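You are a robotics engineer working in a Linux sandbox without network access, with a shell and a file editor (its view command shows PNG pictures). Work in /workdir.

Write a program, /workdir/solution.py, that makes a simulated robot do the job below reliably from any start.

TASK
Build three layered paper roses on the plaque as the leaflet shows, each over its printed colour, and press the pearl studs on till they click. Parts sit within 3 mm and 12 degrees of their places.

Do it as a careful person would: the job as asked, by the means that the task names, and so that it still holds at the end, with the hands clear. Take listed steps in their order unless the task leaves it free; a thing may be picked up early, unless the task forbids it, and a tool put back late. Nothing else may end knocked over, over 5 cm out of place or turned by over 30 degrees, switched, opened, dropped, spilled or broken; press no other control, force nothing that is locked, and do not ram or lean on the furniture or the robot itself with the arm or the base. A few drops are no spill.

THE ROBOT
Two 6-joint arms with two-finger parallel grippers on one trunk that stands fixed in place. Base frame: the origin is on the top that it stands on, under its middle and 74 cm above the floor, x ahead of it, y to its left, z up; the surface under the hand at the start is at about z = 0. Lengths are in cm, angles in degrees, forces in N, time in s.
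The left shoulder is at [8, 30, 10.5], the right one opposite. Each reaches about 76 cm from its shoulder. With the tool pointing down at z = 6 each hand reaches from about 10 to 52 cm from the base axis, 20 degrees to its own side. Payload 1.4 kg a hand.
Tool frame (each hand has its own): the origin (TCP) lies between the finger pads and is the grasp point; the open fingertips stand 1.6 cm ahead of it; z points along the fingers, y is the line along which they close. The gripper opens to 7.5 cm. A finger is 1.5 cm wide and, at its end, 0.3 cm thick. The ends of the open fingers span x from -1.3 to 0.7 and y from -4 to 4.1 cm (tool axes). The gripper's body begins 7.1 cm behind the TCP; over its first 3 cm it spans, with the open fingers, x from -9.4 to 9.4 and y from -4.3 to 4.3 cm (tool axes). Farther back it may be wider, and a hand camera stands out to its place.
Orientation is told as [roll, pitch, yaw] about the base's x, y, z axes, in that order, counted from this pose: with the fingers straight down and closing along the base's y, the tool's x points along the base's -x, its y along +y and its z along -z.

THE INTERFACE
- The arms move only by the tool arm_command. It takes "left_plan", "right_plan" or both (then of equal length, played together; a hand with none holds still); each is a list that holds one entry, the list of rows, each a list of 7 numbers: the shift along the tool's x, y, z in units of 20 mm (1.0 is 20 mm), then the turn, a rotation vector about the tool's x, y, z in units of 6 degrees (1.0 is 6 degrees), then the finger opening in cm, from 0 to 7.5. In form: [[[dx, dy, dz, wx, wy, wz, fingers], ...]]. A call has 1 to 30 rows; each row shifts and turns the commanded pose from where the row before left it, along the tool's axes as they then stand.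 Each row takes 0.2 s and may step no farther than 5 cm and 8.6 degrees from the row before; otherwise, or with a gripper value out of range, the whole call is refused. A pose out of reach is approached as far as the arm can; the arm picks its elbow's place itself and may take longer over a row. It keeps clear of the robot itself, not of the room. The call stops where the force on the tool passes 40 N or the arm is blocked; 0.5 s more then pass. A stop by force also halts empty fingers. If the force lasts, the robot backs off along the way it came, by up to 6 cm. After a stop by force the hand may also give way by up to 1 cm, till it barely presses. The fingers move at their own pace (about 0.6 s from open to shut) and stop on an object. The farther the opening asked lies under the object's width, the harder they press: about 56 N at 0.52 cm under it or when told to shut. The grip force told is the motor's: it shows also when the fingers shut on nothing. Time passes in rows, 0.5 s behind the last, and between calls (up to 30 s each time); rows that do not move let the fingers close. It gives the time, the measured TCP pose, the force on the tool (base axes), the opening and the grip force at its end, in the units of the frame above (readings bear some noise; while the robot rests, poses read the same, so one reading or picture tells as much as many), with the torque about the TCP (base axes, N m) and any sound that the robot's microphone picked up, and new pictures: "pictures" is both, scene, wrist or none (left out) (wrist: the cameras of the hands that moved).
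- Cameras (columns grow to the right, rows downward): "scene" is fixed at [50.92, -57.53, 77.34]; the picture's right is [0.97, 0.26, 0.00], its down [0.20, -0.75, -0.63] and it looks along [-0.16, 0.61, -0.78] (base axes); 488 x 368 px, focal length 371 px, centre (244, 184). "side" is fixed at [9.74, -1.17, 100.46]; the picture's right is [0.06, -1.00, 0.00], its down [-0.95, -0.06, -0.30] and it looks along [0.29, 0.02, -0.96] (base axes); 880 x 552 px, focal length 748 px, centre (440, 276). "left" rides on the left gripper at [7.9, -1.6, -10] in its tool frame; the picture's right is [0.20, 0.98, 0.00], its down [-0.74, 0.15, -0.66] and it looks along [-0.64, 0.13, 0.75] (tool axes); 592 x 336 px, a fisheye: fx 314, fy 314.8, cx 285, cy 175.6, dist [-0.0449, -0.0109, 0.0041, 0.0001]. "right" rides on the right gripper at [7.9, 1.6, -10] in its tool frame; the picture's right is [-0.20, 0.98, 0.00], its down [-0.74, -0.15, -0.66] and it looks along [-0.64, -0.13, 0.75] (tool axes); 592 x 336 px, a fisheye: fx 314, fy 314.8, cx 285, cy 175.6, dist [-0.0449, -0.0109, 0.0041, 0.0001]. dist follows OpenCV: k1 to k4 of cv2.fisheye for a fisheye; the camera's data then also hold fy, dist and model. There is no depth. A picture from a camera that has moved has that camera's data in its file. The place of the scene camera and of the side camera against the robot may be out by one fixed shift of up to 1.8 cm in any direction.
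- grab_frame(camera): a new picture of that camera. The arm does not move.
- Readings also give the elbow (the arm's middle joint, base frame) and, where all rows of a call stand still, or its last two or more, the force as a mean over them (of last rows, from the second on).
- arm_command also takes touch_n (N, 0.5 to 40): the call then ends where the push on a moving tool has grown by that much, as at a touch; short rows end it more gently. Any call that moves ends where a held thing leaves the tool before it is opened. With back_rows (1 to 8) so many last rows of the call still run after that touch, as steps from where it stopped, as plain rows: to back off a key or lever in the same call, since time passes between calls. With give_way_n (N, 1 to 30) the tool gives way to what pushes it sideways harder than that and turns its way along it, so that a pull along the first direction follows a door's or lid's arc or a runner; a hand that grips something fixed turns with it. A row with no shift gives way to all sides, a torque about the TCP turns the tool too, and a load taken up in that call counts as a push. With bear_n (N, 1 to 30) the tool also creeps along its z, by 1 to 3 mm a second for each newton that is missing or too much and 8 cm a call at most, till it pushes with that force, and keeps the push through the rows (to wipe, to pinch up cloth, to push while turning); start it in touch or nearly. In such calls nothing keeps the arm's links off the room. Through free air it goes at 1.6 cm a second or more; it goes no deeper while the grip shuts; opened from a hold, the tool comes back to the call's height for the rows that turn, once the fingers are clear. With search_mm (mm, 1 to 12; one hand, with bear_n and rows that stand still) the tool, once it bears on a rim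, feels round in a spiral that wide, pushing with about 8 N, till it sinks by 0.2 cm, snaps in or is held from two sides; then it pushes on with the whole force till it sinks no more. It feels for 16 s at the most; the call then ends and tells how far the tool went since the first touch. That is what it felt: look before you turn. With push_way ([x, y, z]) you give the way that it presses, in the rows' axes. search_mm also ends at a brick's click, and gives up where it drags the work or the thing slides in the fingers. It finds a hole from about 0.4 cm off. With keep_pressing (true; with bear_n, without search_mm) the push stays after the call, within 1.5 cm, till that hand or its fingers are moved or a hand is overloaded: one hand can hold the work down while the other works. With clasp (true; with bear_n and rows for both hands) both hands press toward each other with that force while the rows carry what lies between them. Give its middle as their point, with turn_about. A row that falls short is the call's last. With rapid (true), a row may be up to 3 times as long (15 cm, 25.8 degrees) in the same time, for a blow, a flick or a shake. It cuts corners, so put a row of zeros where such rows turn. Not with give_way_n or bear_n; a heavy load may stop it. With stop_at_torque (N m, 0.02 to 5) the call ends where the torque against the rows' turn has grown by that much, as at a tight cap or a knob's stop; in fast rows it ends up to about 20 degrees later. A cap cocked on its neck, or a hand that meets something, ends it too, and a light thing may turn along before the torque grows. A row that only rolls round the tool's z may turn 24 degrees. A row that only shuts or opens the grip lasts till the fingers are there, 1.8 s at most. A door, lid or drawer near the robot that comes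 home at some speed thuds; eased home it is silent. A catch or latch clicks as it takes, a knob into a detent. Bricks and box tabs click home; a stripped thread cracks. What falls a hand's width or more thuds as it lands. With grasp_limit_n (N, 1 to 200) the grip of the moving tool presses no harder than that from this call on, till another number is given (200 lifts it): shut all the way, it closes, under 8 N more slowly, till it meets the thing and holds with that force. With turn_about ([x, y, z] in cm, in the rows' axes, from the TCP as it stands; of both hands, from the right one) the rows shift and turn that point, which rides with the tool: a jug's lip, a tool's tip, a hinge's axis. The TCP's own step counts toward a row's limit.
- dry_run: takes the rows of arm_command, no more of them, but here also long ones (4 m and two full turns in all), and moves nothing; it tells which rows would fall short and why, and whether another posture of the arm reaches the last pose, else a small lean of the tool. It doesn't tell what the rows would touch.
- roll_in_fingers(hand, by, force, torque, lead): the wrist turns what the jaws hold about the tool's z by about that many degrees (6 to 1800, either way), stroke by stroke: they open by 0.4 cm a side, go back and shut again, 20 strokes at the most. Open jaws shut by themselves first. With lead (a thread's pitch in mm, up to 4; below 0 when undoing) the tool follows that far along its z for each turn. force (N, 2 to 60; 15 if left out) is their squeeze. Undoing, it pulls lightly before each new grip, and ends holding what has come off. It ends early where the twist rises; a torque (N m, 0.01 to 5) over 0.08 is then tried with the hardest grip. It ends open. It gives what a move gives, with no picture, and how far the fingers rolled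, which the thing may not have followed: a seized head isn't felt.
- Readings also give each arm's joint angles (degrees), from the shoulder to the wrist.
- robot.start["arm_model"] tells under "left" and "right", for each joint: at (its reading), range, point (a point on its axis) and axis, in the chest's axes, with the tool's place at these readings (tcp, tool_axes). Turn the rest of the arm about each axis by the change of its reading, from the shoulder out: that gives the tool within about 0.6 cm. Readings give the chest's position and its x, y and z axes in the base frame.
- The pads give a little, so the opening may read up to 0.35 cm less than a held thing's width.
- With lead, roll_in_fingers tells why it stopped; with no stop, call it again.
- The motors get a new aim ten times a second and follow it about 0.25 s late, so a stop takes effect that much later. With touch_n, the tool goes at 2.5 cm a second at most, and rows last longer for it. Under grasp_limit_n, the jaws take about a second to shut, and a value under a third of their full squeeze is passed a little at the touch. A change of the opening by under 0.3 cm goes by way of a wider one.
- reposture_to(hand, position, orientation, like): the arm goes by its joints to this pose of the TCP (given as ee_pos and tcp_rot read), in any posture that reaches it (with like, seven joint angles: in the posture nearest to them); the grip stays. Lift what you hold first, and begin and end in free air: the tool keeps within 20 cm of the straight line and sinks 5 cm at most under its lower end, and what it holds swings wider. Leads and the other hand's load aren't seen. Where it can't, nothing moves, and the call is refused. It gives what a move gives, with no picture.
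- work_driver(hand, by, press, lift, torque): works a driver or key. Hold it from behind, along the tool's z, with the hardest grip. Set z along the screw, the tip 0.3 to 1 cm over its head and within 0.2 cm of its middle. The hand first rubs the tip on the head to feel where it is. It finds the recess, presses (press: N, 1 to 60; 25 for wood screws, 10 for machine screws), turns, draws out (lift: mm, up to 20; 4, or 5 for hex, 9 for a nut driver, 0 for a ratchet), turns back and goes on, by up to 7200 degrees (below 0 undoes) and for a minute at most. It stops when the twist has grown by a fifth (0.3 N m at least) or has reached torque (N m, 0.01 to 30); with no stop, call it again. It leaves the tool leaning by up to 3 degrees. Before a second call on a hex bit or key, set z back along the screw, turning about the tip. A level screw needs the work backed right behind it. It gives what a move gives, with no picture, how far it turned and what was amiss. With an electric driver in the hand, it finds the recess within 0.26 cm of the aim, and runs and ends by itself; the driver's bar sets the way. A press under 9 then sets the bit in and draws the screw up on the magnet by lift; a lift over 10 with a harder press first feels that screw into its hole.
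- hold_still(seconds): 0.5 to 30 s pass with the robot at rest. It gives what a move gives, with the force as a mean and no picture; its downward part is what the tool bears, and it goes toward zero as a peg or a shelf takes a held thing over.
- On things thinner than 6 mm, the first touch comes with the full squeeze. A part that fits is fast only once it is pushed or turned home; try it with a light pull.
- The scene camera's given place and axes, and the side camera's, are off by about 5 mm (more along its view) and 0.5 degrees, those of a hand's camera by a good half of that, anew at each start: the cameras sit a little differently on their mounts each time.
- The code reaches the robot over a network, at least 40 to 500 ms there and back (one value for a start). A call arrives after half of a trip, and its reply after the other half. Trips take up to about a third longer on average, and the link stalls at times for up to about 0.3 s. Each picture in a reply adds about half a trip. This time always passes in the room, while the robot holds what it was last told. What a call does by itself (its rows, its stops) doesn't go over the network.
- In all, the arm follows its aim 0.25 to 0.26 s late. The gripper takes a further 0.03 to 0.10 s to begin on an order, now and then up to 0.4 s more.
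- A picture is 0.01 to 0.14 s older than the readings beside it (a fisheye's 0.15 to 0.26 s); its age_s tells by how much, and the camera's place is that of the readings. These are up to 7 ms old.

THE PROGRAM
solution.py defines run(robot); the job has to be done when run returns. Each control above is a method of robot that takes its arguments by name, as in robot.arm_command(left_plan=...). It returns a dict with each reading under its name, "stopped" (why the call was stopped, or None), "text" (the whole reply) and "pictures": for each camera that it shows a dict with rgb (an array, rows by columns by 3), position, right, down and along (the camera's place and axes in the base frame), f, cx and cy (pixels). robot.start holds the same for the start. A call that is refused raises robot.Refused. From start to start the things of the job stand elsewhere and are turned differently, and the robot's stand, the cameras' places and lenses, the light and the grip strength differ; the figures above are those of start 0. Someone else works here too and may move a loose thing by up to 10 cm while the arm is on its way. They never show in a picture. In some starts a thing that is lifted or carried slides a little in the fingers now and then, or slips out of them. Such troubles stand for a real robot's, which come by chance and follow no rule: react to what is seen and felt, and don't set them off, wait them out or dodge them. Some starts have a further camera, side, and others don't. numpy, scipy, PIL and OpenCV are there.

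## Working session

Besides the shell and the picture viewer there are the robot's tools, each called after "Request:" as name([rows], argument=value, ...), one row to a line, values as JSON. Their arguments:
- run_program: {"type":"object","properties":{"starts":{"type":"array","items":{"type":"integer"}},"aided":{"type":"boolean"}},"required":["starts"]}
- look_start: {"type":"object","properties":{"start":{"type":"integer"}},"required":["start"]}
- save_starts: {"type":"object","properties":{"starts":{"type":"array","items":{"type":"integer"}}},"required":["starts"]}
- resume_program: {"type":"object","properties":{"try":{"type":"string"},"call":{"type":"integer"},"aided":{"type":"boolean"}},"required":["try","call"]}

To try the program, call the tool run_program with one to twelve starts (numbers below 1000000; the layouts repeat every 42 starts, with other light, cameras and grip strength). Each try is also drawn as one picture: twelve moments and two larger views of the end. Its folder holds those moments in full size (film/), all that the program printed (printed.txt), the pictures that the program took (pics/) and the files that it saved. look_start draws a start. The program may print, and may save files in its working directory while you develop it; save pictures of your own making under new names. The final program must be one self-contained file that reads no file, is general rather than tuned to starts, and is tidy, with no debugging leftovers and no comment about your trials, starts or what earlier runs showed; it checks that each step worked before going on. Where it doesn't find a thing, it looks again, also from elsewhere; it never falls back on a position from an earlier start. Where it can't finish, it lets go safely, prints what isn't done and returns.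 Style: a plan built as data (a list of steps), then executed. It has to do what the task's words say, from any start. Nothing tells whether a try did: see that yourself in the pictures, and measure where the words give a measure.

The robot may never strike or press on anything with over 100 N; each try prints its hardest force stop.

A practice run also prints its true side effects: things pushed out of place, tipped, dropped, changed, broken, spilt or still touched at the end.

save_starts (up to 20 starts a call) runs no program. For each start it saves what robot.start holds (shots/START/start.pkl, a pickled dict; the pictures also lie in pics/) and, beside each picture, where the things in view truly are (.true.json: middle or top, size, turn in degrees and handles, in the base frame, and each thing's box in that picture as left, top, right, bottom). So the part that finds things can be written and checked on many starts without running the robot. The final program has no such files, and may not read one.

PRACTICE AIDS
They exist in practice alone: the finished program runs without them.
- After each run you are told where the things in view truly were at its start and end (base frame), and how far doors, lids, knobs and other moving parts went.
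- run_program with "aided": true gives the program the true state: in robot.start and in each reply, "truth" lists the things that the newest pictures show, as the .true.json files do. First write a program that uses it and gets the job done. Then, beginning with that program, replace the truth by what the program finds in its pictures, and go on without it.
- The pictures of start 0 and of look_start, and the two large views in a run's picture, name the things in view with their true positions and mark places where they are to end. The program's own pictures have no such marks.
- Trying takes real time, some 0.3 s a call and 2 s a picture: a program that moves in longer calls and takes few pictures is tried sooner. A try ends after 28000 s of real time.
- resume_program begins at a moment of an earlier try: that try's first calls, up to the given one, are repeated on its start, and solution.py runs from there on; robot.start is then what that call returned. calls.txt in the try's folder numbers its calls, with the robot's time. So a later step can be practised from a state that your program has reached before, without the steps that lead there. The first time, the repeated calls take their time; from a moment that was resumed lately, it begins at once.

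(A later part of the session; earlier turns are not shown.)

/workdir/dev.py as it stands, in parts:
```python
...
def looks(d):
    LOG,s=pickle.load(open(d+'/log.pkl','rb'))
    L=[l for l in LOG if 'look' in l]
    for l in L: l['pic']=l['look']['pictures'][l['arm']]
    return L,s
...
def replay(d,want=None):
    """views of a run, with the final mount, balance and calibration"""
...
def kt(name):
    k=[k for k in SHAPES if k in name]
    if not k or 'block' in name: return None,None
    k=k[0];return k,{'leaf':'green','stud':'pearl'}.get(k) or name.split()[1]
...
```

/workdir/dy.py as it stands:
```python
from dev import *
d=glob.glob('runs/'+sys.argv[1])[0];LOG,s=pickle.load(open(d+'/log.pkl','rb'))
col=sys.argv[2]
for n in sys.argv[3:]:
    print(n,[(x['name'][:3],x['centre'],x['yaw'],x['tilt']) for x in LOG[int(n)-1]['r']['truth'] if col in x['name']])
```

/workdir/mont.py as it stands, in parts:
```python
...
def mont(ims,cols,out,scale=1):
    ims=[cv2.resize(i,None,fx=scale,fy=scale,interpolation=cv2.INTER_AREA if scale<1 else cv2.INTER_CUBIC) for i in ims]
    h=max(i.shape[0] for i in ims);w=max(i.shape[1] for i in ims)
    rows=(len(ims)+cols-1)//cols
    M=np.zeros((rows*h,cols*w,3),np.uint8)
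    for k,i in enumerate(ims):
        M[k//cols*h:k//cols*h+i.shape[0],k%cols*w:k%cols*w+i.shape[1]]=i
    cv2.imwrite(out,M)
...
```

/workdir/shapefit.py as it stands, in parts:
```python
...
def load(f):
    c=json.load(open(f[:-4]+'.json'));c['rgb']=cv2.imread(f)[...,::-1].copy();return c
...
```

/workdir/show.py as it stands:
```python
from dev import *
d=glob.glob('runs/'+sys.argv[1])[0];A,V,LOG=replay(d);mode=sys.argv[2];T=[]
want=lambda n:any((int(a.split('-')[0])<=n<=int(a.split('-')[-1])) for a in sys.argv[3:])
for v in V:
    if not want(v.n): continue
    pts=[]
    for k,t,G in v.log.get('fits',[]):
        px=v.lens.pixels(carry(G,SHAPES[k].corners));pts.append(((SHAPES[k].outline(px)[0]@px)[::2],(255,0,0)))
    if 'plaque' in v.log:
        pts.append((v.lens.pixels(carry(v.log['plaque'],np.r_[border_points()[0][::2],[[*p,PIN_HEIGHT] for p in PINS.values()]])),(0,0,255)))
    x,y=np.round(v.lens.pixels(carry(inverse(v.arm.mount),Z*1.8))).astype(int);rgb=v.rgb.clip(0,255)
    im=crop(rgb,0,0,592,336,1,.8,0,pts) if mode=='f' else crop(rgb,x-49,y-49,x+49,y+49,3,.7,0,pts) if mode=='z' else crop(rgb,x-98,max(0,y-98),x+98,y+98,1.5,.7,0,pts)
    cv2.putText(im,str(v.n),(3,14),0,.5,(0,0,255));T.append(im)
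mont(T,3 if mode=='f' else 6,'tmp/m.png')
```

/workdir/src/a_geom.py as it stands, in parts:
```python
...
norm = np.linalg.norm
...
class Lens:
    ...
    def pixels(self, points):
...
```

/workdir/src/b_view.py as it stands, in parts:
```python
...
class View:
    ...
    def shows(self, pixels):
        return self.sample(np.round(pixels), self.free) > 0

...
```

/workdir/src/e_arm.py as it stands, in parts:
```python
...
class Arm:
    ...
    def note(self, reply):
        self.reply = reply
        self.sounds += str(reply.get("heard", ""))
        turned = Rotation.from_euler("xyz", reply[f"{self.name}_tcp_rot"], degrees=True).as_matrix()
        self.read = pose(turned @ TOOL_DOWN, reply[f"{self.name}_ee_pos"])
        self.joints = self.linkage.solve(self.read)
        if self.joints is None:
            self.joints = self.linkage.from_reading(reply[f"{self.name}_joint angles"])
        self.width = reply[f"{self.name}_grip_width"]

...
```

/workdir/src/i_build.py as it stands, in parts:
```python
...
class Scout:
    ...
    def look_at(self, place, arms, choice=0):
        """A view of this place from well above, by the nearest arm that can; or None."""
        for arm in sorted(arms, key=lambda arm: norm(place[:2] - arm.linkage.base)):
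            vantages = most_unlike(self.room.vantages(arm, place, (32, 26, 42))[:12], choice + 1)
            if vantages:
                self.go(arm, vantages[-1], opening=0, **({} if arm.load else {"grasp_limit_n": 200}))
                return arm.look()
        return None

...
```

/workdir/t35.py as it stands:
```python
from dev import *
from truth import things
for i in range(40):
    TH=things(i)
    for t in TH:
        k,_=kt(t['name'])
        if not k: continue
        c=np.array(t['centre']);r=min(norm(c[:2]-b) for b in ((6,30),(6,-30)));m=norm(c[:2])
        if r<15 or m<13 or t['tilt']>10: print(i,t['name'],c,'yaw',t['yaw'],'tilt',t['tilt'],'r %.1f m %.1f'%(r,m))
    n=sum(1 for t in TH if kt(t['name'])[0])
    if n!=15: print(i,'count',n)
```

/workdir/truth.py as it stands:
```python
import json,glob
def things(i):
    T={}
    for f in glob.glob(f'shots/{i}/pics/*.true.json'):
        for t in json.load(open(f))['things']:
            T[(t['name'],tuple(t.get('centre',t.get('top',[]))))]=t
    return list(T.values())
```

```bash
cd /workdir && rm -f tmp/m.png; python show.py 029_start36 f 761 773 792 803 805 839 847 875 885 ; python dy.py 029_start36 "small yellow" 773 775 803 805 885 916 921; sed -n '/^#933/,$p' runs/029_start36/trace.txt | grep -v down| cut -c1-150 | head -22
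```

```text
773 [('sma', [19.9, -12.5, 1.0], -88.0, 1)]
775 [('sma', [19.9, -12.5, 1.0], -88.0, 0)]
803 [('sma', [19.9, -12.3, 1.3], -128.0, 24)]
805 [('sma', [19.9, -12.5, 6.6], -127.0, 21)]
885 [('sma', [30.0, 7.0, 5.3], 82.0, 11)]
916 [('sma', [30.1, 7.0, 4.9], 82.0, 11)]
921 [('sma', [32.5, 6.9, 7.0], -133.0, 11)]
#933     held [-0.23  0.02  2.16] lean 6 z 6.55 0.75 3.05
#933   !! track_plaque the plaque isn't where it was
#941   refound [ 29.22   5.65] -26
#945     held [-0.23  0.02  2.16] lean 6 z 6.47 0.75 3.05
#945   !! track_plaque the plaque isn't where it was
#953   refound [ 29.24   5.65] -26
#956   over [-56  14 104  66  12 -95]
#957     held [-0.23  0.02  2.16] lean 1 z 5.04 0.44 3.05
#957       tip [ 0.19 -0.01 -1.03] sd [ 0.04  0.01  0.03] true [-0.18 -0.10  1.00] [-0.1, 0.5, -0.7]
#962     held [-0.23  0.02  2.16] lean 1 z 4.81 0.42 3.05
#962       tip [-0.16  0.15 -0.85] sd [ 0.04  0.01  0.03] true [ 0.09 -0.25  0.80] [-1.9, 2.5, 1.1]
#967     held [-0.23  0.02  2.16] lean 2 z 4.14 0.35 3.05
#967       tip [-0.08  0.10 -0.18] sd [ 0.04  0.01  0.03] true [-0.01 -0.23  0.10] [-3.4, 4.7, 4.6]
#971     held [-0.23  0.02  2.16] lean 3 z 4.06 0.25 3.05
#971       tip [-0.31  0.15 -0.12] sd [ 0.04  0.01  0.03] true [ 0.29 -0.29  0.10] [-3.6, 3.1, 6.6]
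#972       arm_command ['stopped in row 5 (left hand): the held thing left the tool; the commanded pose is now the measured one']
#973   !! move it slipped out of the fingers
#976   search small yellow [ 30.25   6.97   0.00]
#1193   !! search it isn't to be found
#1193 MOUNT small purple
#1197   choose right cost 0.7 tilt 0 spin 49 direct 1 3.1 [33.67 -9.06  0.00]  lean 0
#1201   search small purple [33.67 -9.06  0.00]
```

View /workdir/tmp/m.png

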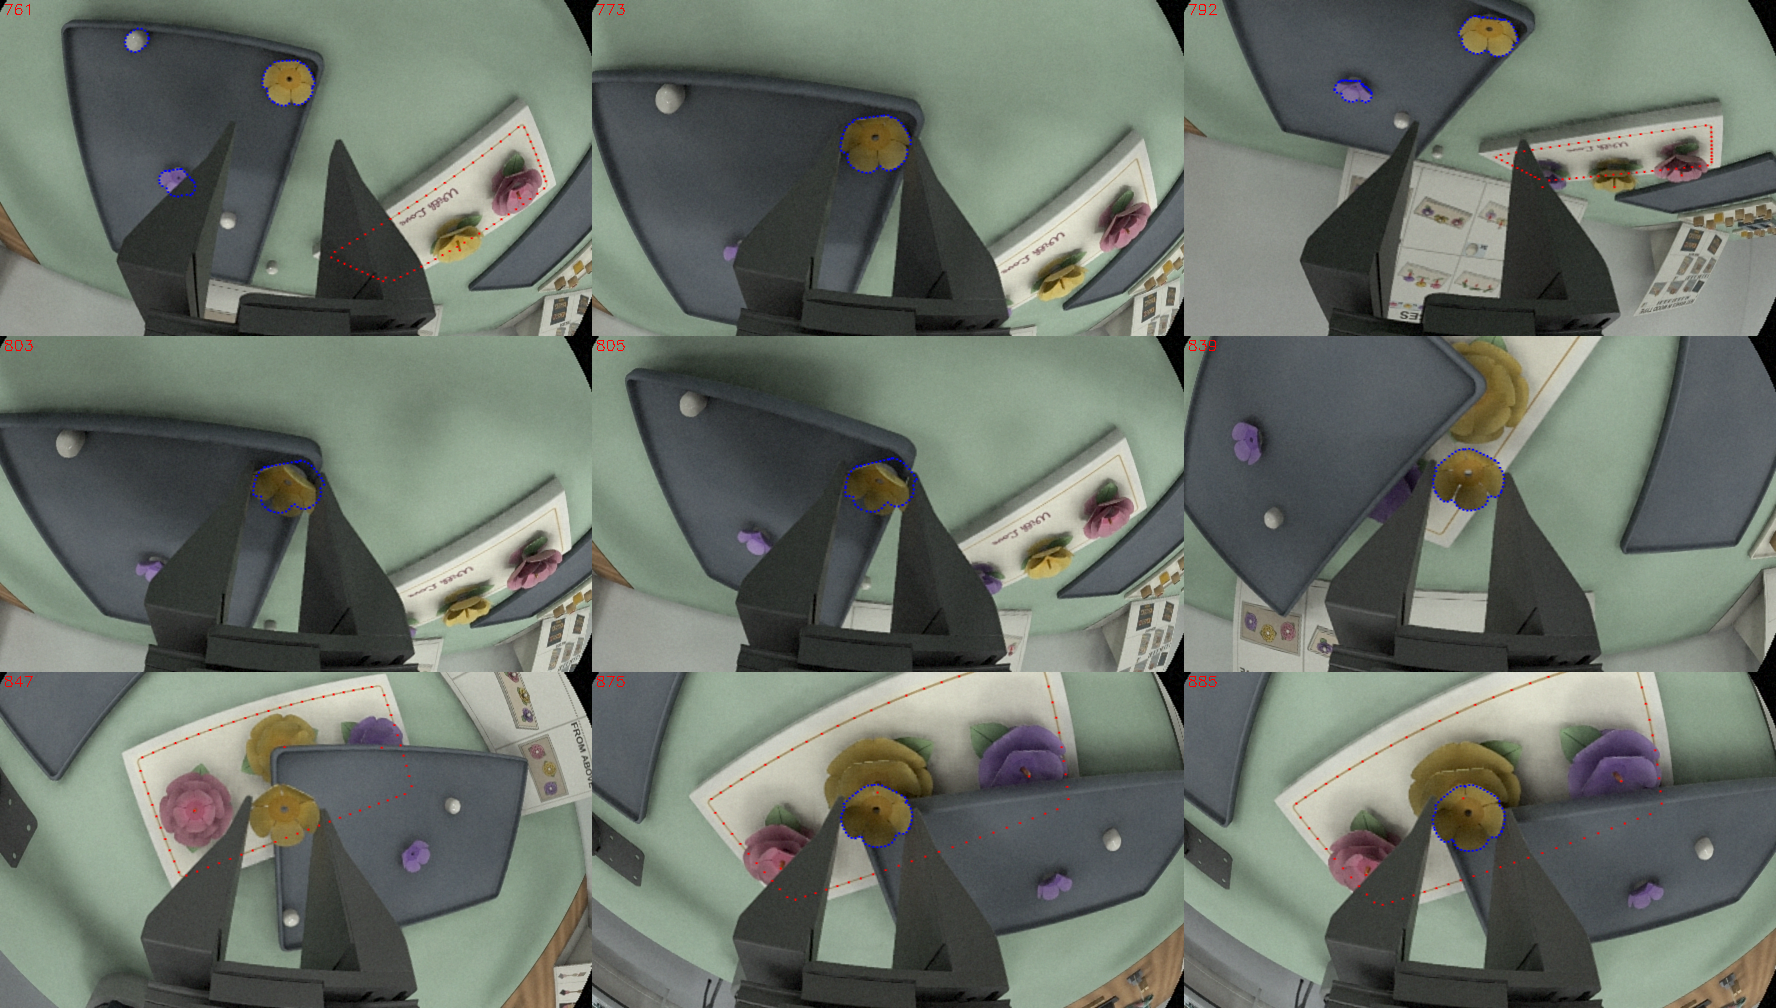

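```bash
cd /workdir && cat > t46.py <<'E'
from dev import *
np.set_printoptions(precision=2,suppress=True,linewidth=220,floatmode='fixed',sign=' ')
N={}
for d in sorted(glob.glob('runs/*')):
    if not os.path.exists(d+'/trace.txt') or not os.path.exists(d+'/log.pkl') or d[5:8]<sys.argv[1]: continue
    txt=open(d+'/trace.txt').read()
    if 'MOUNT' not in txt: continue
    N[d[5:]]=(txt.count('=> '),txt.count('left the tool'))
    if 'left the tool' not in txt: continue
    LOG,s=pickle.load(open(d+'/log.pkl','rb'));t0=None;H=[]
    for i,l in enumerate(LOG):
        r=l['r']
        if l['call']=='arm_command' and l['kw'].get('grasp_limit_n',200)<100: t0=r['clock'];H=[]
        if 'held' in l: H.append(l['held']);arm=l['arm']
        if 'left the tool' in (r.get('stopped') or '') and H:
            k,t,h=H[-1];p=np.array(r[arm+'_ee_pos']);T=None
            for m in LOG[i+2:i+8]:
                C=[x for x in m['r'].get('truth',[]) if kt(x['name'])==(k,t) and norm(np.array(x['centre'][:2])-p[:2])<14]
                if C: T=min(C,key=lambda x:norm(x['centre']-p))
            print(d[5:],i+1,k,t,'t %.0f'%r['clock'],'dt %.1f'%(r['clock']-t0),r['stopped'][11:18],'of',len(l['kw'][arm+'_plan'][0]),'held',H[0][2][:3,3],len(H),'z %.1f'%p[2],'w',r[arm+'_grip_width'],T and (T['centre'],T['tilt']))
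print(' '.join('%s:%d/%d'%(k.replace('start',''),v[1],v[0]) for k,v in N.items()))
E
python t46.py 015
```

```text
020_start20 479 small pink t 729 dt 18.2 row 12  of 16 held [ 0.23 -0.01  2.30] 3 z 10.9 w 2.18 ([28.9, -8.5, 2.5], 33)
020_start20 693 small yellow t 1140 dt 47.1 row 4 ( of 4 held [-0.29 -0.02  1.91] 7 z 7.4 w 1.95 ([33.7, -9.1, 3.9], 17)
020_start36 385 medium yellow t 447 dt 33.9 row 3 ( of 3 held [ 0.38  0.03  2.20] 8 z 5.2 w 3.29 ([28.6, 3.4, 2.7], 42)
023_start3 524 small pink t 714 dt 6.1 row 13  of 17 held [ 0.00 -0.02  2.28] 2 z 9.0 w 1.97 ([39.6, -13.9, 2.5], 44)
023_start3 1320 small yellow t 1721 dt 9.1 row 8 ( of 8 held [ 0.44  0.02  2.49] 3 z 8.0 w 2.28 ([37.9, -5.8, 4.3], 26)
023_start3 1628 small purple t 2284 dt 2.8 row 7 ( of 7 held [-0.36 -0.03  1.61] 1 z 8.1 w 1.94 ([45.7, -7.2, 0.6], 180)
026_start19 505 medium purple t 703 dt 11.9 row 6 ( of 6 held [ 0.87 -0.04  1.95] 3 z 4.7 w 2.41 ([27.6, -1.6, 1.2], 0)
026_start20 195 leaf green t 338 dt 8.3 row 12  of 17 held [ 0.55  0.00  2.00] 2 z 10.4 w 0.0 ([31.9, -1.2, 2.0], 0)
026_start20 656 small pink t 1019 dt 13.7 row 6 ( of 11 held [-0.11  0.08  2.25] 2 z 11.4 w 2.05 ([32.6, -2.1, 2.2], 0)
029_start1 507 large purple t 847 dt 2.3 row 7 ( of 8 held [ 0.03 -0.02  2.49] 1 z 6.6 w 4.83 ([34.0, 2.8, 0.8], 0)
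029_start36 774 small yellow t 1008 dt 1.4 row 4 ( of 7 held [-0.11 -0.05  2.41] 1 z 4.8 w 2.04 ([19.9, -12.5, 1.0], 0)
029_start36 972 small yellow t 1246 dt 171.2 row 5 ( of 5 held [-0.03  0.00  2.29] 21 z 7.1 w 1.97 ([30.4, 6.9, 4.7], 9)
029_start36 2903 stud pearl t 4163 dt 4.8 row 6 ( of 7 held [-0.00  0.02  2.49] 2 z 9.1 w 0.0 ([21.1, 3.3, 2.3], 0)
029_start9 668 medium yellow t 1123 dt 9.3 row 14  of 14 held [-0.09  0.02  2.34] 2 z 9.2 w 3.43 ([37.8, 10.1, 1.1], 42)
019_0:0/9 019_21:0/15 019_4:0/10 020_1:0/10 020_15:0/8 020_20:4/11 020_3:0/12 020_33:0/0 020_36:2/3 020_6:0/15 020_9:0/0 023_1:1/12 023_12:0/17 023_19:0/8 023_20:0/5 023_3:3/9 023_36:0/9 026_10:0/17 026_13:0/16 026_19:1/16 026_2:0/16 026_20:2/16 026_5:0/18 026_7:0/17 026_8:0/17 029_1:1/11 029_20:0/20 029_35:1/23 029_36:3/16 029_5:0/17 029_9:2/12
```

```bash
cd /workdir && cat > t47.py <<'E'
from dev import *
T=[]
for r,name,a,b in (('023_start3','small purple',1629,1700),('023_start3','small yellow',1321,1400),('023_start3','small pink',525,600),('029_start9','medium yellow',669,720),('029_start5','stud',833,840),('029_start20','stud',1000,1100),('029_start36','small yellow',973,1050)):
    A,V,LOG=replay('runs/'+r,lambda n:a<=n<=b);C=[]
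    for v in V:
        for x in v.truth:
            if name in x['name'] and x['tilt']>6:
                p=v.pixels(x['centre']);dist=norm(x['centre']-v.frame[:3,3])
                if v.shows(p[None]).all(): C.append((dist,v.n,v,p,x))
    for dist,n,v,p,x in sorted(C,key=lambda c:c[:2])[:30:3][:3]:
        s=int(314/dist*(2.2 if name=='stud' else 4));im=cv2.resize(cv2.getRectSubPix(np.clip(255*(v.rgb/255)**.7,0,255).astype(np.uint8)[...,::-1].copy(),(2*s,2*s),tuple(p)),(240,240),interpolation=cv2.INTER_CUBIC)
        cv2.putText(im,'%d d%d t%d'%(n,dist,x['tilt']),(3,14),0,.5,(0,0,255));T.append(im)
    print(r,C and C[0][4])
mont(T,7,'tmp/m.png')
E
rm -f tmp/m.png; python t47.py; python t35.py | grep -i tilt | cut -c1-250
```

```text
023_start3 {'name': 'small purple petal layer', 'centre': [45.7, -7.2, 0.6], 'size': [3.1, 3.1, 1.3], 'yaw': 151.0, 'tilt': 180, 'foot_top_z': [0.0, 1.3]}
023_start3 {'name': 'small yellow petal layer', 'centre': [37.9, -5.8, 4.3], 'size': [3.1, 3.1, 1.3], 'yaw': 50.0, 'tilt': 26, 'foot_top_z': [3.0, 5.7]}
023_start3 {'name': 'small pink petal layer', 'centre': [39.6, -13.9, 2.5], 'size': [3.1, 3.1, 1.3], 'yaw': -176.0, 'tilt': 44, 'foot_top_z': [0.7, 4.4]}
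029_start9 {'name': 'medium yellow petal layer', 'centre': [37.8, 10.1, 1.1], 'size': [4.3, 4.3, 1.6], 'yaw': 75.0, 'tilt': 42, 'foot_top_z': [-1.4, 3.5]}
029_start5 {'name': 'pearl stud', 'centre': [33.7, 2.4, 4.3], 'size': [1.4, 1.4, 1.4], 'yaw': 157.0, 'tilt': 45, 'foot_top_z': [3.2, 5.5]}
029_start20 {'name': 'pearl stud', 'centre': [36.8, -25.1, 0.8], 'size': [1.4, 1.4, 1.4], 'yaw': 67.0, 'tilt': 7, 'foot_top_z': [0.0, 1.6]}
029_start36 {'name': 'small yellow petal layer', 'centre': [30.4, 6.9, 4.7], 'size': [3.1, 3.1, 1.3], 'yaw': 75.0, 'tilt': 9, 'foot_top_z': [3.7, 5.7]}
0 large purple petal layer [20.2 35.1  1. ] yaw 148.0 tilt 12 r 15.1 m 40.5
1 paper leaf pair [15.4 31.1  0.4] yaw 124.0 tilt 0 r 9.5 m 34.7
1 small pink petal layer [ 12.  -19.1   0.6] yaw -49.0 tilt 0 r 12.4 m 22.6
1 large purple petal layer [12.3 21.3  0.8] yaw 109.0 tilt 0 r 10.7 m 24.6
3 paper leaf pair [19.5 31.1  0.4] yaw -55.0 tilt 0 r 13.5 m 36.7
4 small pink petal layer [ 17.9 -36.5   0.6] yaw 107.0 tilt 0 r 13.6 m 40.7
4 paper leaf pair [ 15.2 -23.    0.4] yaw 152.0 tilt 0 r 11.6 m 27.6
4 large purple petal layer [49.7 12.6  0.9] yaw 24.0 tilt 11 r 47.0 m 51.3
5 large purple petal layer [16.7 25.   0.8] yaw 36.0 tilt 0 r 11.8 m 30.1
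6 paper leaf pair [17.5 31.9  0.4] yaw -64.0 tilt 0 r 11.7 m 36.4
6 small yellow petal layer [ 8.8 -0.7  0.6] yaw -30.0 tilt 0 r 29.4 m 8.8
7 small pink petal layer [ 17.  -22.1   0.6] yaw 39.0 tilt 0 r 13.5 m 27.9
7 small yellow petal layer [ 20.5 -31.    0.6] yaw 132.0 tilt 0 r 14.5 m 37.2
8 small pink petal layer [ 20.2 -33.9   0.6] yaw -55.0 tilt 0 r 14.7 m 39.5
8 medium yellow petal layer [ 8.8 -5.1  0.8] yaw -39.0 tilt 0 r 25.1 m 10.2
9 paper leaf pair [14.  34.8  0.4] yaw -96.0 tilt 0 r 9.3 m 37.5
9 medium pink petal layer [10.2 -5.8  0.8] yaw 105.0 tilt 0 r 24.6 m 11.7
10 paper leaf pair [ 3.1 12.1  0.4] yaw 130.0 tilt 0 r 18.1 m 12.5
10 medium pink petal layer [ 49.2 -40.    0.9] yaw -141.0 tilt 13 r 44.3 m 63.4
10 medium yellow petal layer [ 13.5 -38.3   0.8] yaw -2.0 tilt 0 r 11.2 m 40.6
10 small purple petal layer [ 14.6 -21.7   0.6] yaw 120.0 tilt 0 r 12.0 m 26.2
10 pearl stud [  5.8 -15.5   0.7] yaw 116.0 tilt 0 r 14.5 m 16.5
12 medium yellow petal layer [ 6.4 -9.3  0.8] yaw 174.0 tilt 0 r 20.7 m 11.3
12 large purple petal layer [32.8 52.4  1. ] yaw -168.0 tilt 11 r 34.9 m 61.8
13 small pink petal layer [  9.4 -42.2   0.6] yaw -1.0 tilt 0 r 12.7 m 43.2
13 small yellow petal layer [ 13.  -20.3   0.6] yaw 2.0 tilt 0 r 12.0 m 24.1
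13 pearl stud [ 16.4 -31.9   0.7] yaw -83.0 tilt 0 r 10.6 m 35.9
14 small yellow petal layer [ 10.6 -42.5   0.6] yaw -96.0 tilt 0 r 13.3 m 43.8
15 paper leaf pair [ 9.4 -1.1  0.4] yaw 132.0 tilt 0 r 29.1 m 9.5
16 paper leaf pair [9.5 8.4 0.4] yaw 102.0 tilt 0 r 21.9 m 12.7
16 medium yellow petal layer [ 13.  -22.1   0.8] yaw -158.0 tilt 0 r 10.6 m 25.6
16 large purple petal layer [18.3 35.4  0.8] yaw -127.0 tilt 0 r 13.4 m 39.9
17 large pink petal layer [17.9 32.2  0.8] yaw -162.0 tilt 0 r 12.1 m 36.8
17 paper leaf pair [14.9 18.4  0.4] yaw 61.0 tilt 0 r 14.6 m 23.7
18 medium pink petal layer [11.9  0.7  0.8] yaw 51.0 tilt 0 r 29.9 m 11.9
18 large yellow petal layer [24.8 29.4  1. ] yaw -170.0 tilt 11 r 18.8 m 38.5
19 medium pink petal layer [ 37.7 -11.    0.9] yaw 17.0 tilt 12 r 37.0 m 39.3
21 large pink petal layer [17.5 24.6  0.8] yaw 61.0 tilt 0 r 12.7 m 30.2
21 medium purple petal layer [ 12.9 -21.9   0.8] yaw -144.0 tilt 0 r 10.6 m 25.4
22 pearl stud [ 12.7 -20.9   0.7] yaw 87.0 tilt 0 r 11.3 m 24.5
23 medium pink petal layer [10.5 -1.8  0.8] yaw -23.0 tilt 0 r 28.6 m 10.7
23 medium yellow petal layer [ 16.  -11.4   0.9] yaw 34.0 tilt 11 r 21.1 m 19.6
26 paper leaf pair [18.4 21.9  0.4] yaw 68.0 tilt 0 r 14.8 m 28.6
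26 large yellow petal layer [54.8 21.6  1. ] yaw -70.0 tilt 13 r 49.5 m 58.9
26 small yellow petal layer [ 15.7 -27.4   0.6] yaw 155.0 tilt 0 r 10.0 m 31.6
28 large pink petal layer [ 9.6 -8.6  0.8] yaw 23.0 tilt 0 r 21.7 m 12.9
28 small pink petal layer [ 10.7 -41.    0.6] yaw -166.0 tilt 0 r 12.0 m 42.4
29 large purple petal layer [19.8 26.3  0.8] yaw -78.0 tilt 0 r 14.3 m 32.9
30 pearl stud [ 53.5 -26.7   0.8] yaw 36.0 tilt 151 r 47.6 m 59.8
31 large pink petal layer [ 9.7 15.9  0.8] yaw -4.0 tilt 0 r 14.6 m 18.6
31 large yellow petal layer [54.8 34.3  1. ] yaw 87.0 tilt 12 r 49.0 m 64.6
31 medium purple petal layer [ 7.6 -7.1  0.8] yaw 42.0 tilt 0 r 23.0 m 10.4
32 medium yellow petal layer [ 50.6 -61.1   0.9] yaw 100.0 tilt 11 r 54.4 m 79.3
33 large yellow petal layer [52.4 41.6  1. ] yaw -146.0 tilt 12 r 47.8 m 66.9
34 medium pink petal layer [ 16.7 -49.4   0.9] yaw -111.0 tilt 13 r 22.2 m 52.1
35 paper leaf pair [13.1 36.9  0.4] yaw -73.0 tilt 0 r 9.9 m 39.2
36 large pink petal layer [15.7 28.9  1.3] yaw -179.0 tilt 4 r 9.8 m 32.9
36 small pink petal layer [ 13.1 -25.5   0.6] yaw -169.0 tilt 0 r 8.4 m 28.7
36 large purple petal layer [18.6 37.6  1.3] yaw -160.0 tilt 6 r 14.7 m 41.9
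36 pearl stud [ 18.9 -22.6   1.1] yaw 35.0 tilt 0 r 14.9 m 29.5
37 large pink petal layer [17.8 32.6  0.8] yaw 43.0 tilt 0 r 12.1 m 37.1
38 large purple petal layer [ 7.7 10.2  0.8] yaw 57.0 tilt 0 r 19.9 m 12.8
38 medium purple petal layer [ 17.9 -22.2   0.8] yaw 115.0 tilt 0 r 14.2 m 28.5
39 large purple petal layer [14.  41.4  1. ] yaw 140.0 tilt 11 r 13.9 m 43.7
```

View /workdir/tmp/m.png

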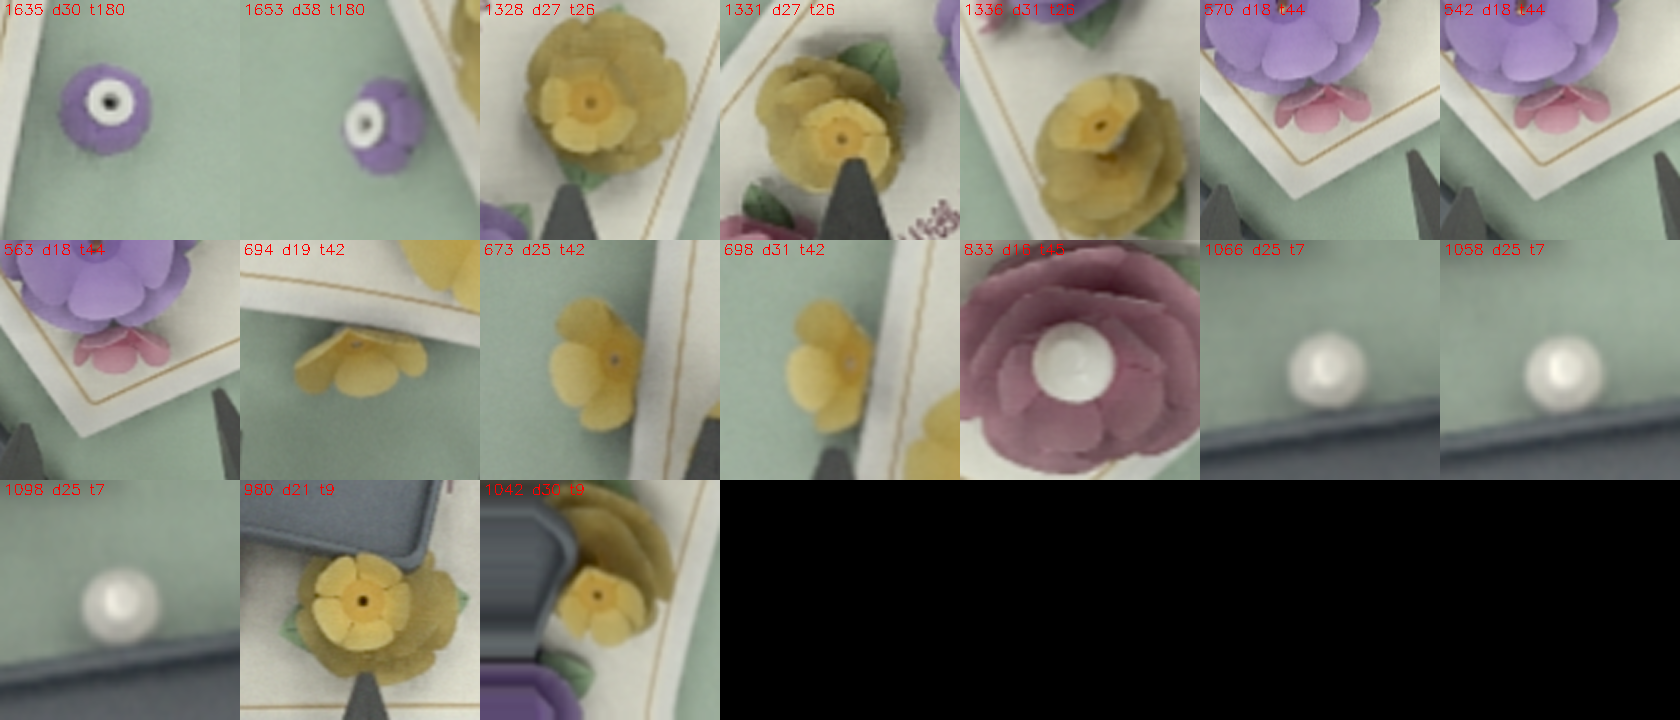

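```bash
cd /workdir && cat show2.py; rm -f tmp/m.png; python show2.py 029_start36:761,792,660 029_start20:1066,70 029_start35:260 029_start5:270 029_start9:70,470; grep -n "choose" runs/029_start36/trace.txt | sed -n 1,34p | cut -c1-130
```

```text
from dev import *
# show2.py RUN:n,n RUN:n ... : frames (first at or after n) with the room's edges drawn
T=[]
for arg in sys.argv[1:]:
    r,ns=arg.split(':');ns=list(map(int,ns.split(',')));A,V,LOG=replay('runs/'+r,lambda n:any(m<=n<m+8 for m in ns))
    room=Room.__new__(Room);room.__dict__=[l['room'] for l in LOG if 'room' in l][0]
    for m in ns:
        v=[v for v in V if v.n>=m][0];E=room.edges();E=E[carry(inverse(v.frame),E)[:,2]>3]
        pts=[(v.pixels(E[::2]),(0,0,255))]
        for k,t,G in v.log.get('fits',[]):
            px=v.lens.pixels(carry(G,SHAPES[k].corners));pts.append(((SHAPES[k].outline(px)[0]@px)[::2],(255,0,0)))
        im=crop(v.rgb.clip(0,255),0,0,592,336,1,.8,0,pts);cv2.putText(im,r[4:]+' %d'%v.n,(3,14),0,.5,(0,0,255));T.append(im)
mont(T,3,'tmp/m.png')
3:#68   choose left cost 4.5 tilt -20 spin -2 direct 0 1.5 [ 57.73  33.00   0.00]  lean 0
4:#73   choose left cost 5.7 tilt -20 spin -0 direct 0 1.5 [ 59.16  33.38   0.05]  lean 1
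6:#79   choose left cost 0.3 tilt 0 spin 6 direct 1 1.5 [ 38.02  26.47   0.40]  lean 0
7:#84   choose left cost 0.3 tilt 0 spin 9 direct 1 1.5 [ 38.26  26.57   0.41]  lean 0
33:#143   choose left cost 0.5 tilt 10 spin 46 direct 1 1.5 [ 28.80  25.76   0.40]  lean 0
34:#148   choose left cost 0.5 tilt 10 spin 42 direct 1 1.5 [ 28.96  25.87   0.41]  lean 0
56:#190   choose left cost 5.6 tilt -28 spin -0 direct 0 1.5 [ 59.16  33.38   0.05]  lean 1
58:#199   choose left cost 1.6 tilt -10 spin -1 direct 1 1.5 [ 53.58  31.91   0.00]  lean 0
59:#204   choose left cost 1.6 tilt -10 spin -0 direct 1 1.5 [ 53.84  31.91   0.07]  lean 0
81:#247   choose left cost 5.3 tilt 32 spin 2 direct 0 5.6 [ 15.76  28.78   0.45]  lean 5
82:#252   choose left cost 6.7 tilt 32 spin 3 direct 0 5.6 [ 15.55  29.02   0.45]  lean 4
90:#273   choose left cost 0.0 tilt 0 spin 3 direct 1 5.6 [16.00 -2.00  0.00]  lean 0
91:#278   choose left cost 0.0 tilt 0 spin 3 direct 1 5.6 [16.19 -2.14 -0.03]  lean 0
117:#340   choose left cost 0.5 tilt 0 spin 76 direct 1 5.6 [ 36.68  37.92   0.40]  lean 0
118:#345   choose left cost 0.4 tilt 0 spin 72 direct 1 5.6 [ 36.65  37.82   0.39]  lean 1
142:#388   choose left cost 7.3 tilt 22 spin -11 direct 0 5.6 [ 18.83  37.39   0.40]  lean 0
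143:#393   choose left cost 4.5 tilt 32 spin -7 direct 0 5.6 [ 18.48  37.74   0.47]  lean 6
151:#414   choose left cost 0.2 tilt 0 spin 19 direct 1 5.6 [18.00 -4.00  0.00]  lean 0
152:#419   choose left cost 0.2 tilt 0 spin 19 direct 1 5.6 [18.06 -4.14 -0.03]  lean 1
176:#460   choose right cost 0.0 tilt 0 spin -6 direct 1 4.3 [ 30.44 -34.31   0.00]  lean 0
177:#465   choose right cost 0.1 tilt 0 spin -9 direct 1 4.3 [ 30.51 -34.16   0.01]  lean 0
203:#516   choose right cost 1.5 tilt -10 spin 8 direct 1 4.3 [ 44.11 -18.16   0.40]  lean 0
204:#521   choose right cost 1.5 tilt -10 spin 4 direct 1 4.3 [ 44.09 -17.96   0.41]  lean 1
230:#571   choose right cost 0.7 tilt 0 spin 74 direct 1 4.3 [ 36.06 -26.35   0.40]  lean 1
231:#576   choose right cost 0.7 tilt 0 spin 73 direct 1 4.3 [ 35.91 -26.35   0.40]  lean 1
256:#615   choose left cost 10.4 tilt 0 spin 78 direct 0 0 [ 13.35 -25.66   0.00] [ 0.00  7.50  0.00] lean 0
257:#621   choose left cost 10.3 tilt 1 spin 78 direct 0 0 [ 13.22 -25.59  -0.04] [ 0.00  7.50  0.00] lean 1
262:#632   choose left cost 1.5 tilt 10 spin 82 direct 1 3.1 [ 13.36 -18.00  -0.11]  lean 2
263:#641   choose right cost 6.0 tilt 32 spin -18 direct 0 3.1 [ 13.75 -22.36  -0.00]  lean 1
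264:#646   choose right cost 6.1 tilt 32 spin -18 direct 0 3.1 [ 13.49 -22.40   0.01]  lean 0
272:#669   choose right cost 0.0 tilt 0 spin -7 direct 1 3.1 [16.00 -2.00  0.00]  lean 0
273:#674   choose right cost 0.0 tilt 0 spin -8 direct 1 3.1 [16.00 -2.06 -0.01]  lean 1
311:#757   choose left cost 5.6 tilt 0 spin 69 direct 1 3.1 [ 19.76 -12.16   0.40]  lean 3
312:#762   choose left cost 8.2 tilt 0 spin 69 direct 1 3.1 [ 19.68 -12.27   0.39]  lean 3
```

View /workdir/tmp/m.png

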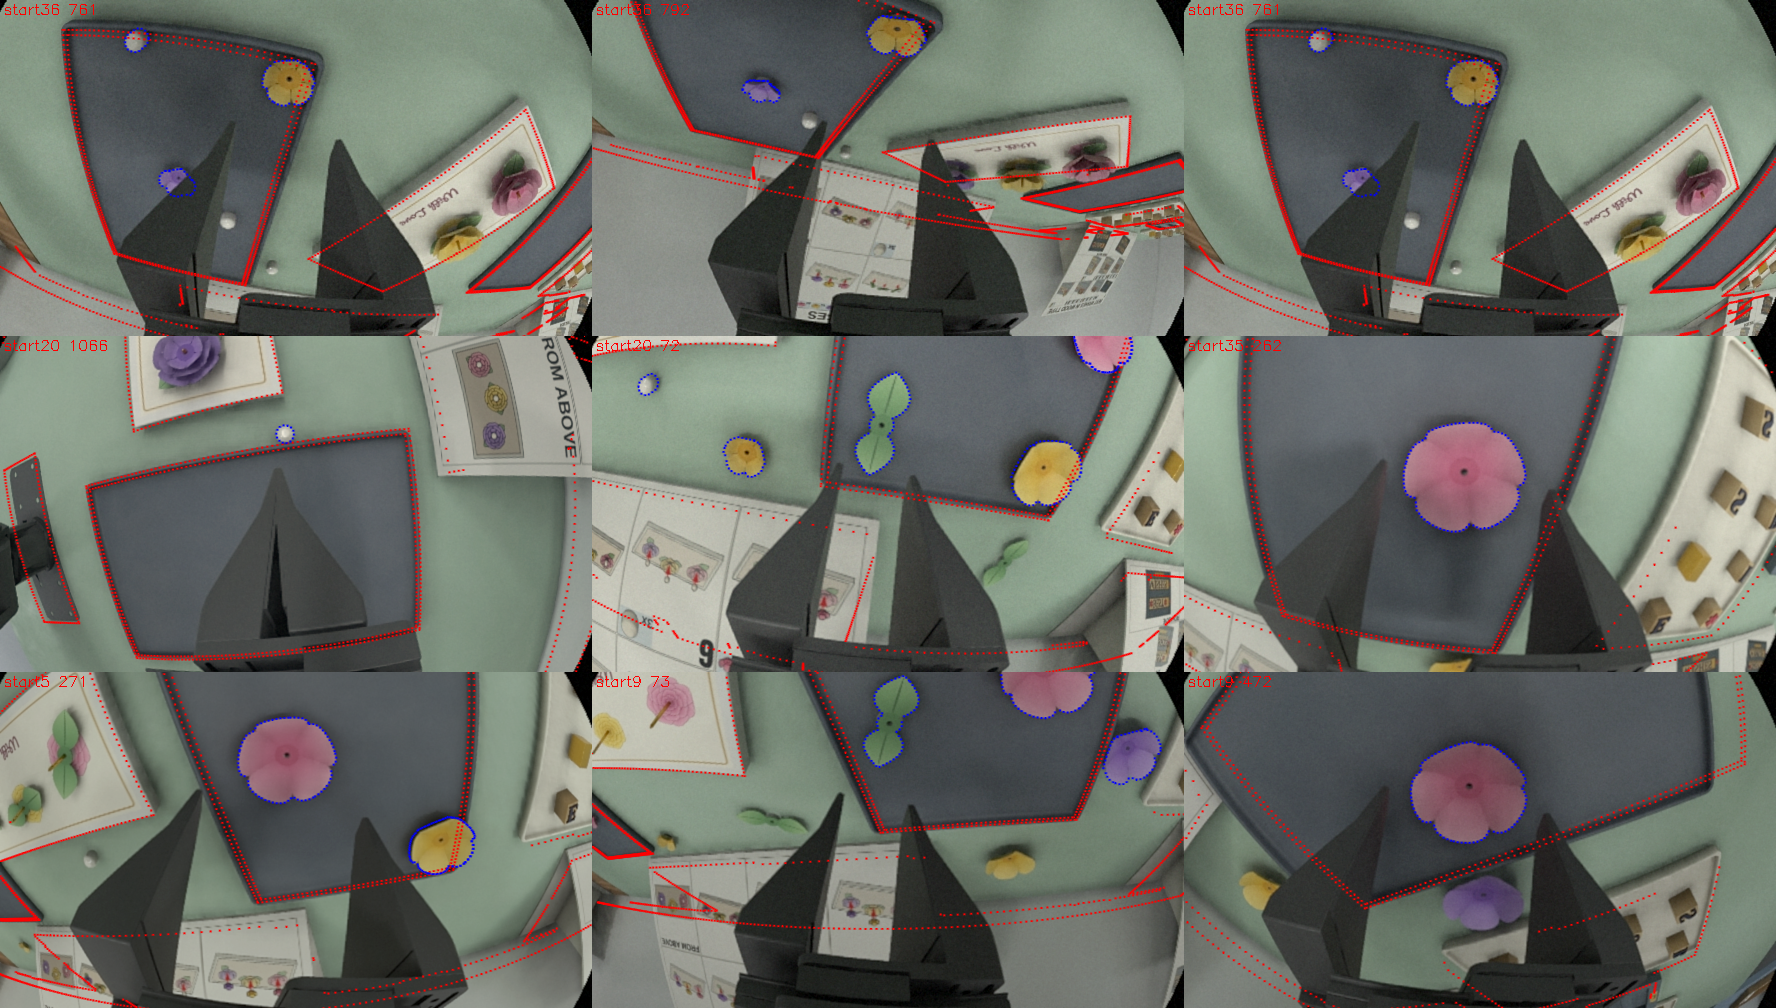

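```bash
cd /workdir && sed -n '/MOUNT leaf purple/,$p' runs/029_start9/trace.txt | grep -v "dry_run" | cut -c1-130 | head -24; rm -f tmp/m.png; python show2.py 029_start9:172,176,190,215,250,450
```

```text
#171 MOUNT leaf purple
#173   choose left cost 10.6 tilt 33 spin -21 direct 0 0 [ 13.97  34.91   0.00] [ 5.00  0.00  0.00] lean 0
#181   choose left cost 10.5 tilt 33 spin -30 direct 0 0 [13.92 34.76 -0.01] [ 4.83  1.29  0.00] lean 0
#181   SLIDE
#185     down [-0.03 -0.02 -0.02] 129
#189     down [ 0.11  0.01 -0.72] 128
#192     down [ 0.08  0.01 -1.24] 126
#193   !! slide the fingers don't get down to it
#197   choose left cost 10.5 tilt 33 spin 28 direct 0 0 [13.92 34.76 -0.01] [ 4.83  1.29  0.00] lean 0
#204   choose left cost 10.6 tilt 32 spin 28 direct 0 0 [13.77 34.85 -0.04] [ 4.83  1.29  0.00] lean 0
#204   SLIDE
#207     down [ 0.08  0.11 -0.08] 129
#211     down [ 0.11  0.06 -0.13] 129
#212     down [ 0.11  0.11 -0.14] 129
#217   choose left cost 4.7 tilt 32 spin 25 direct 0 1.5 [18.64 36.12 -0.05]  lean 0
#223   choose left cost 10.6 tilt 33 spin 37 direct 0 0 [ 13.87  34.76   0.01] [ 4.83  1.29  0.00] lean 0
#228   choose left cost 10.6 tilt 32 spin 37 direct 0 0 [ 13.78  34.78   0.01] [ 4.83  1.29  0.00] lean 0
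#228   SLIDE
#231     down [-0.01  0.08  0.07] 132
#235     down [ 0.04  0.08 -0.17] 132
#236     down [-0.03  0.09 -0.27] 132
#241   choose left cost 4.6 tilt 32 spin 25 direct 0 1.5 [18.63 36.04 -0.02]  lean 0
#247   choose left cost 10.6 tilt 33 spin 37 direct 0 0 [ 13.89  34.73   0.01] [ 4.83  1.29  0.00] lean 0
#252   choose left cost 10.6 tilt 32 spin 37 direct 0 0 [13.77 34.78 -0.02] [ 4.83  1.29  0.00] lean 0
```

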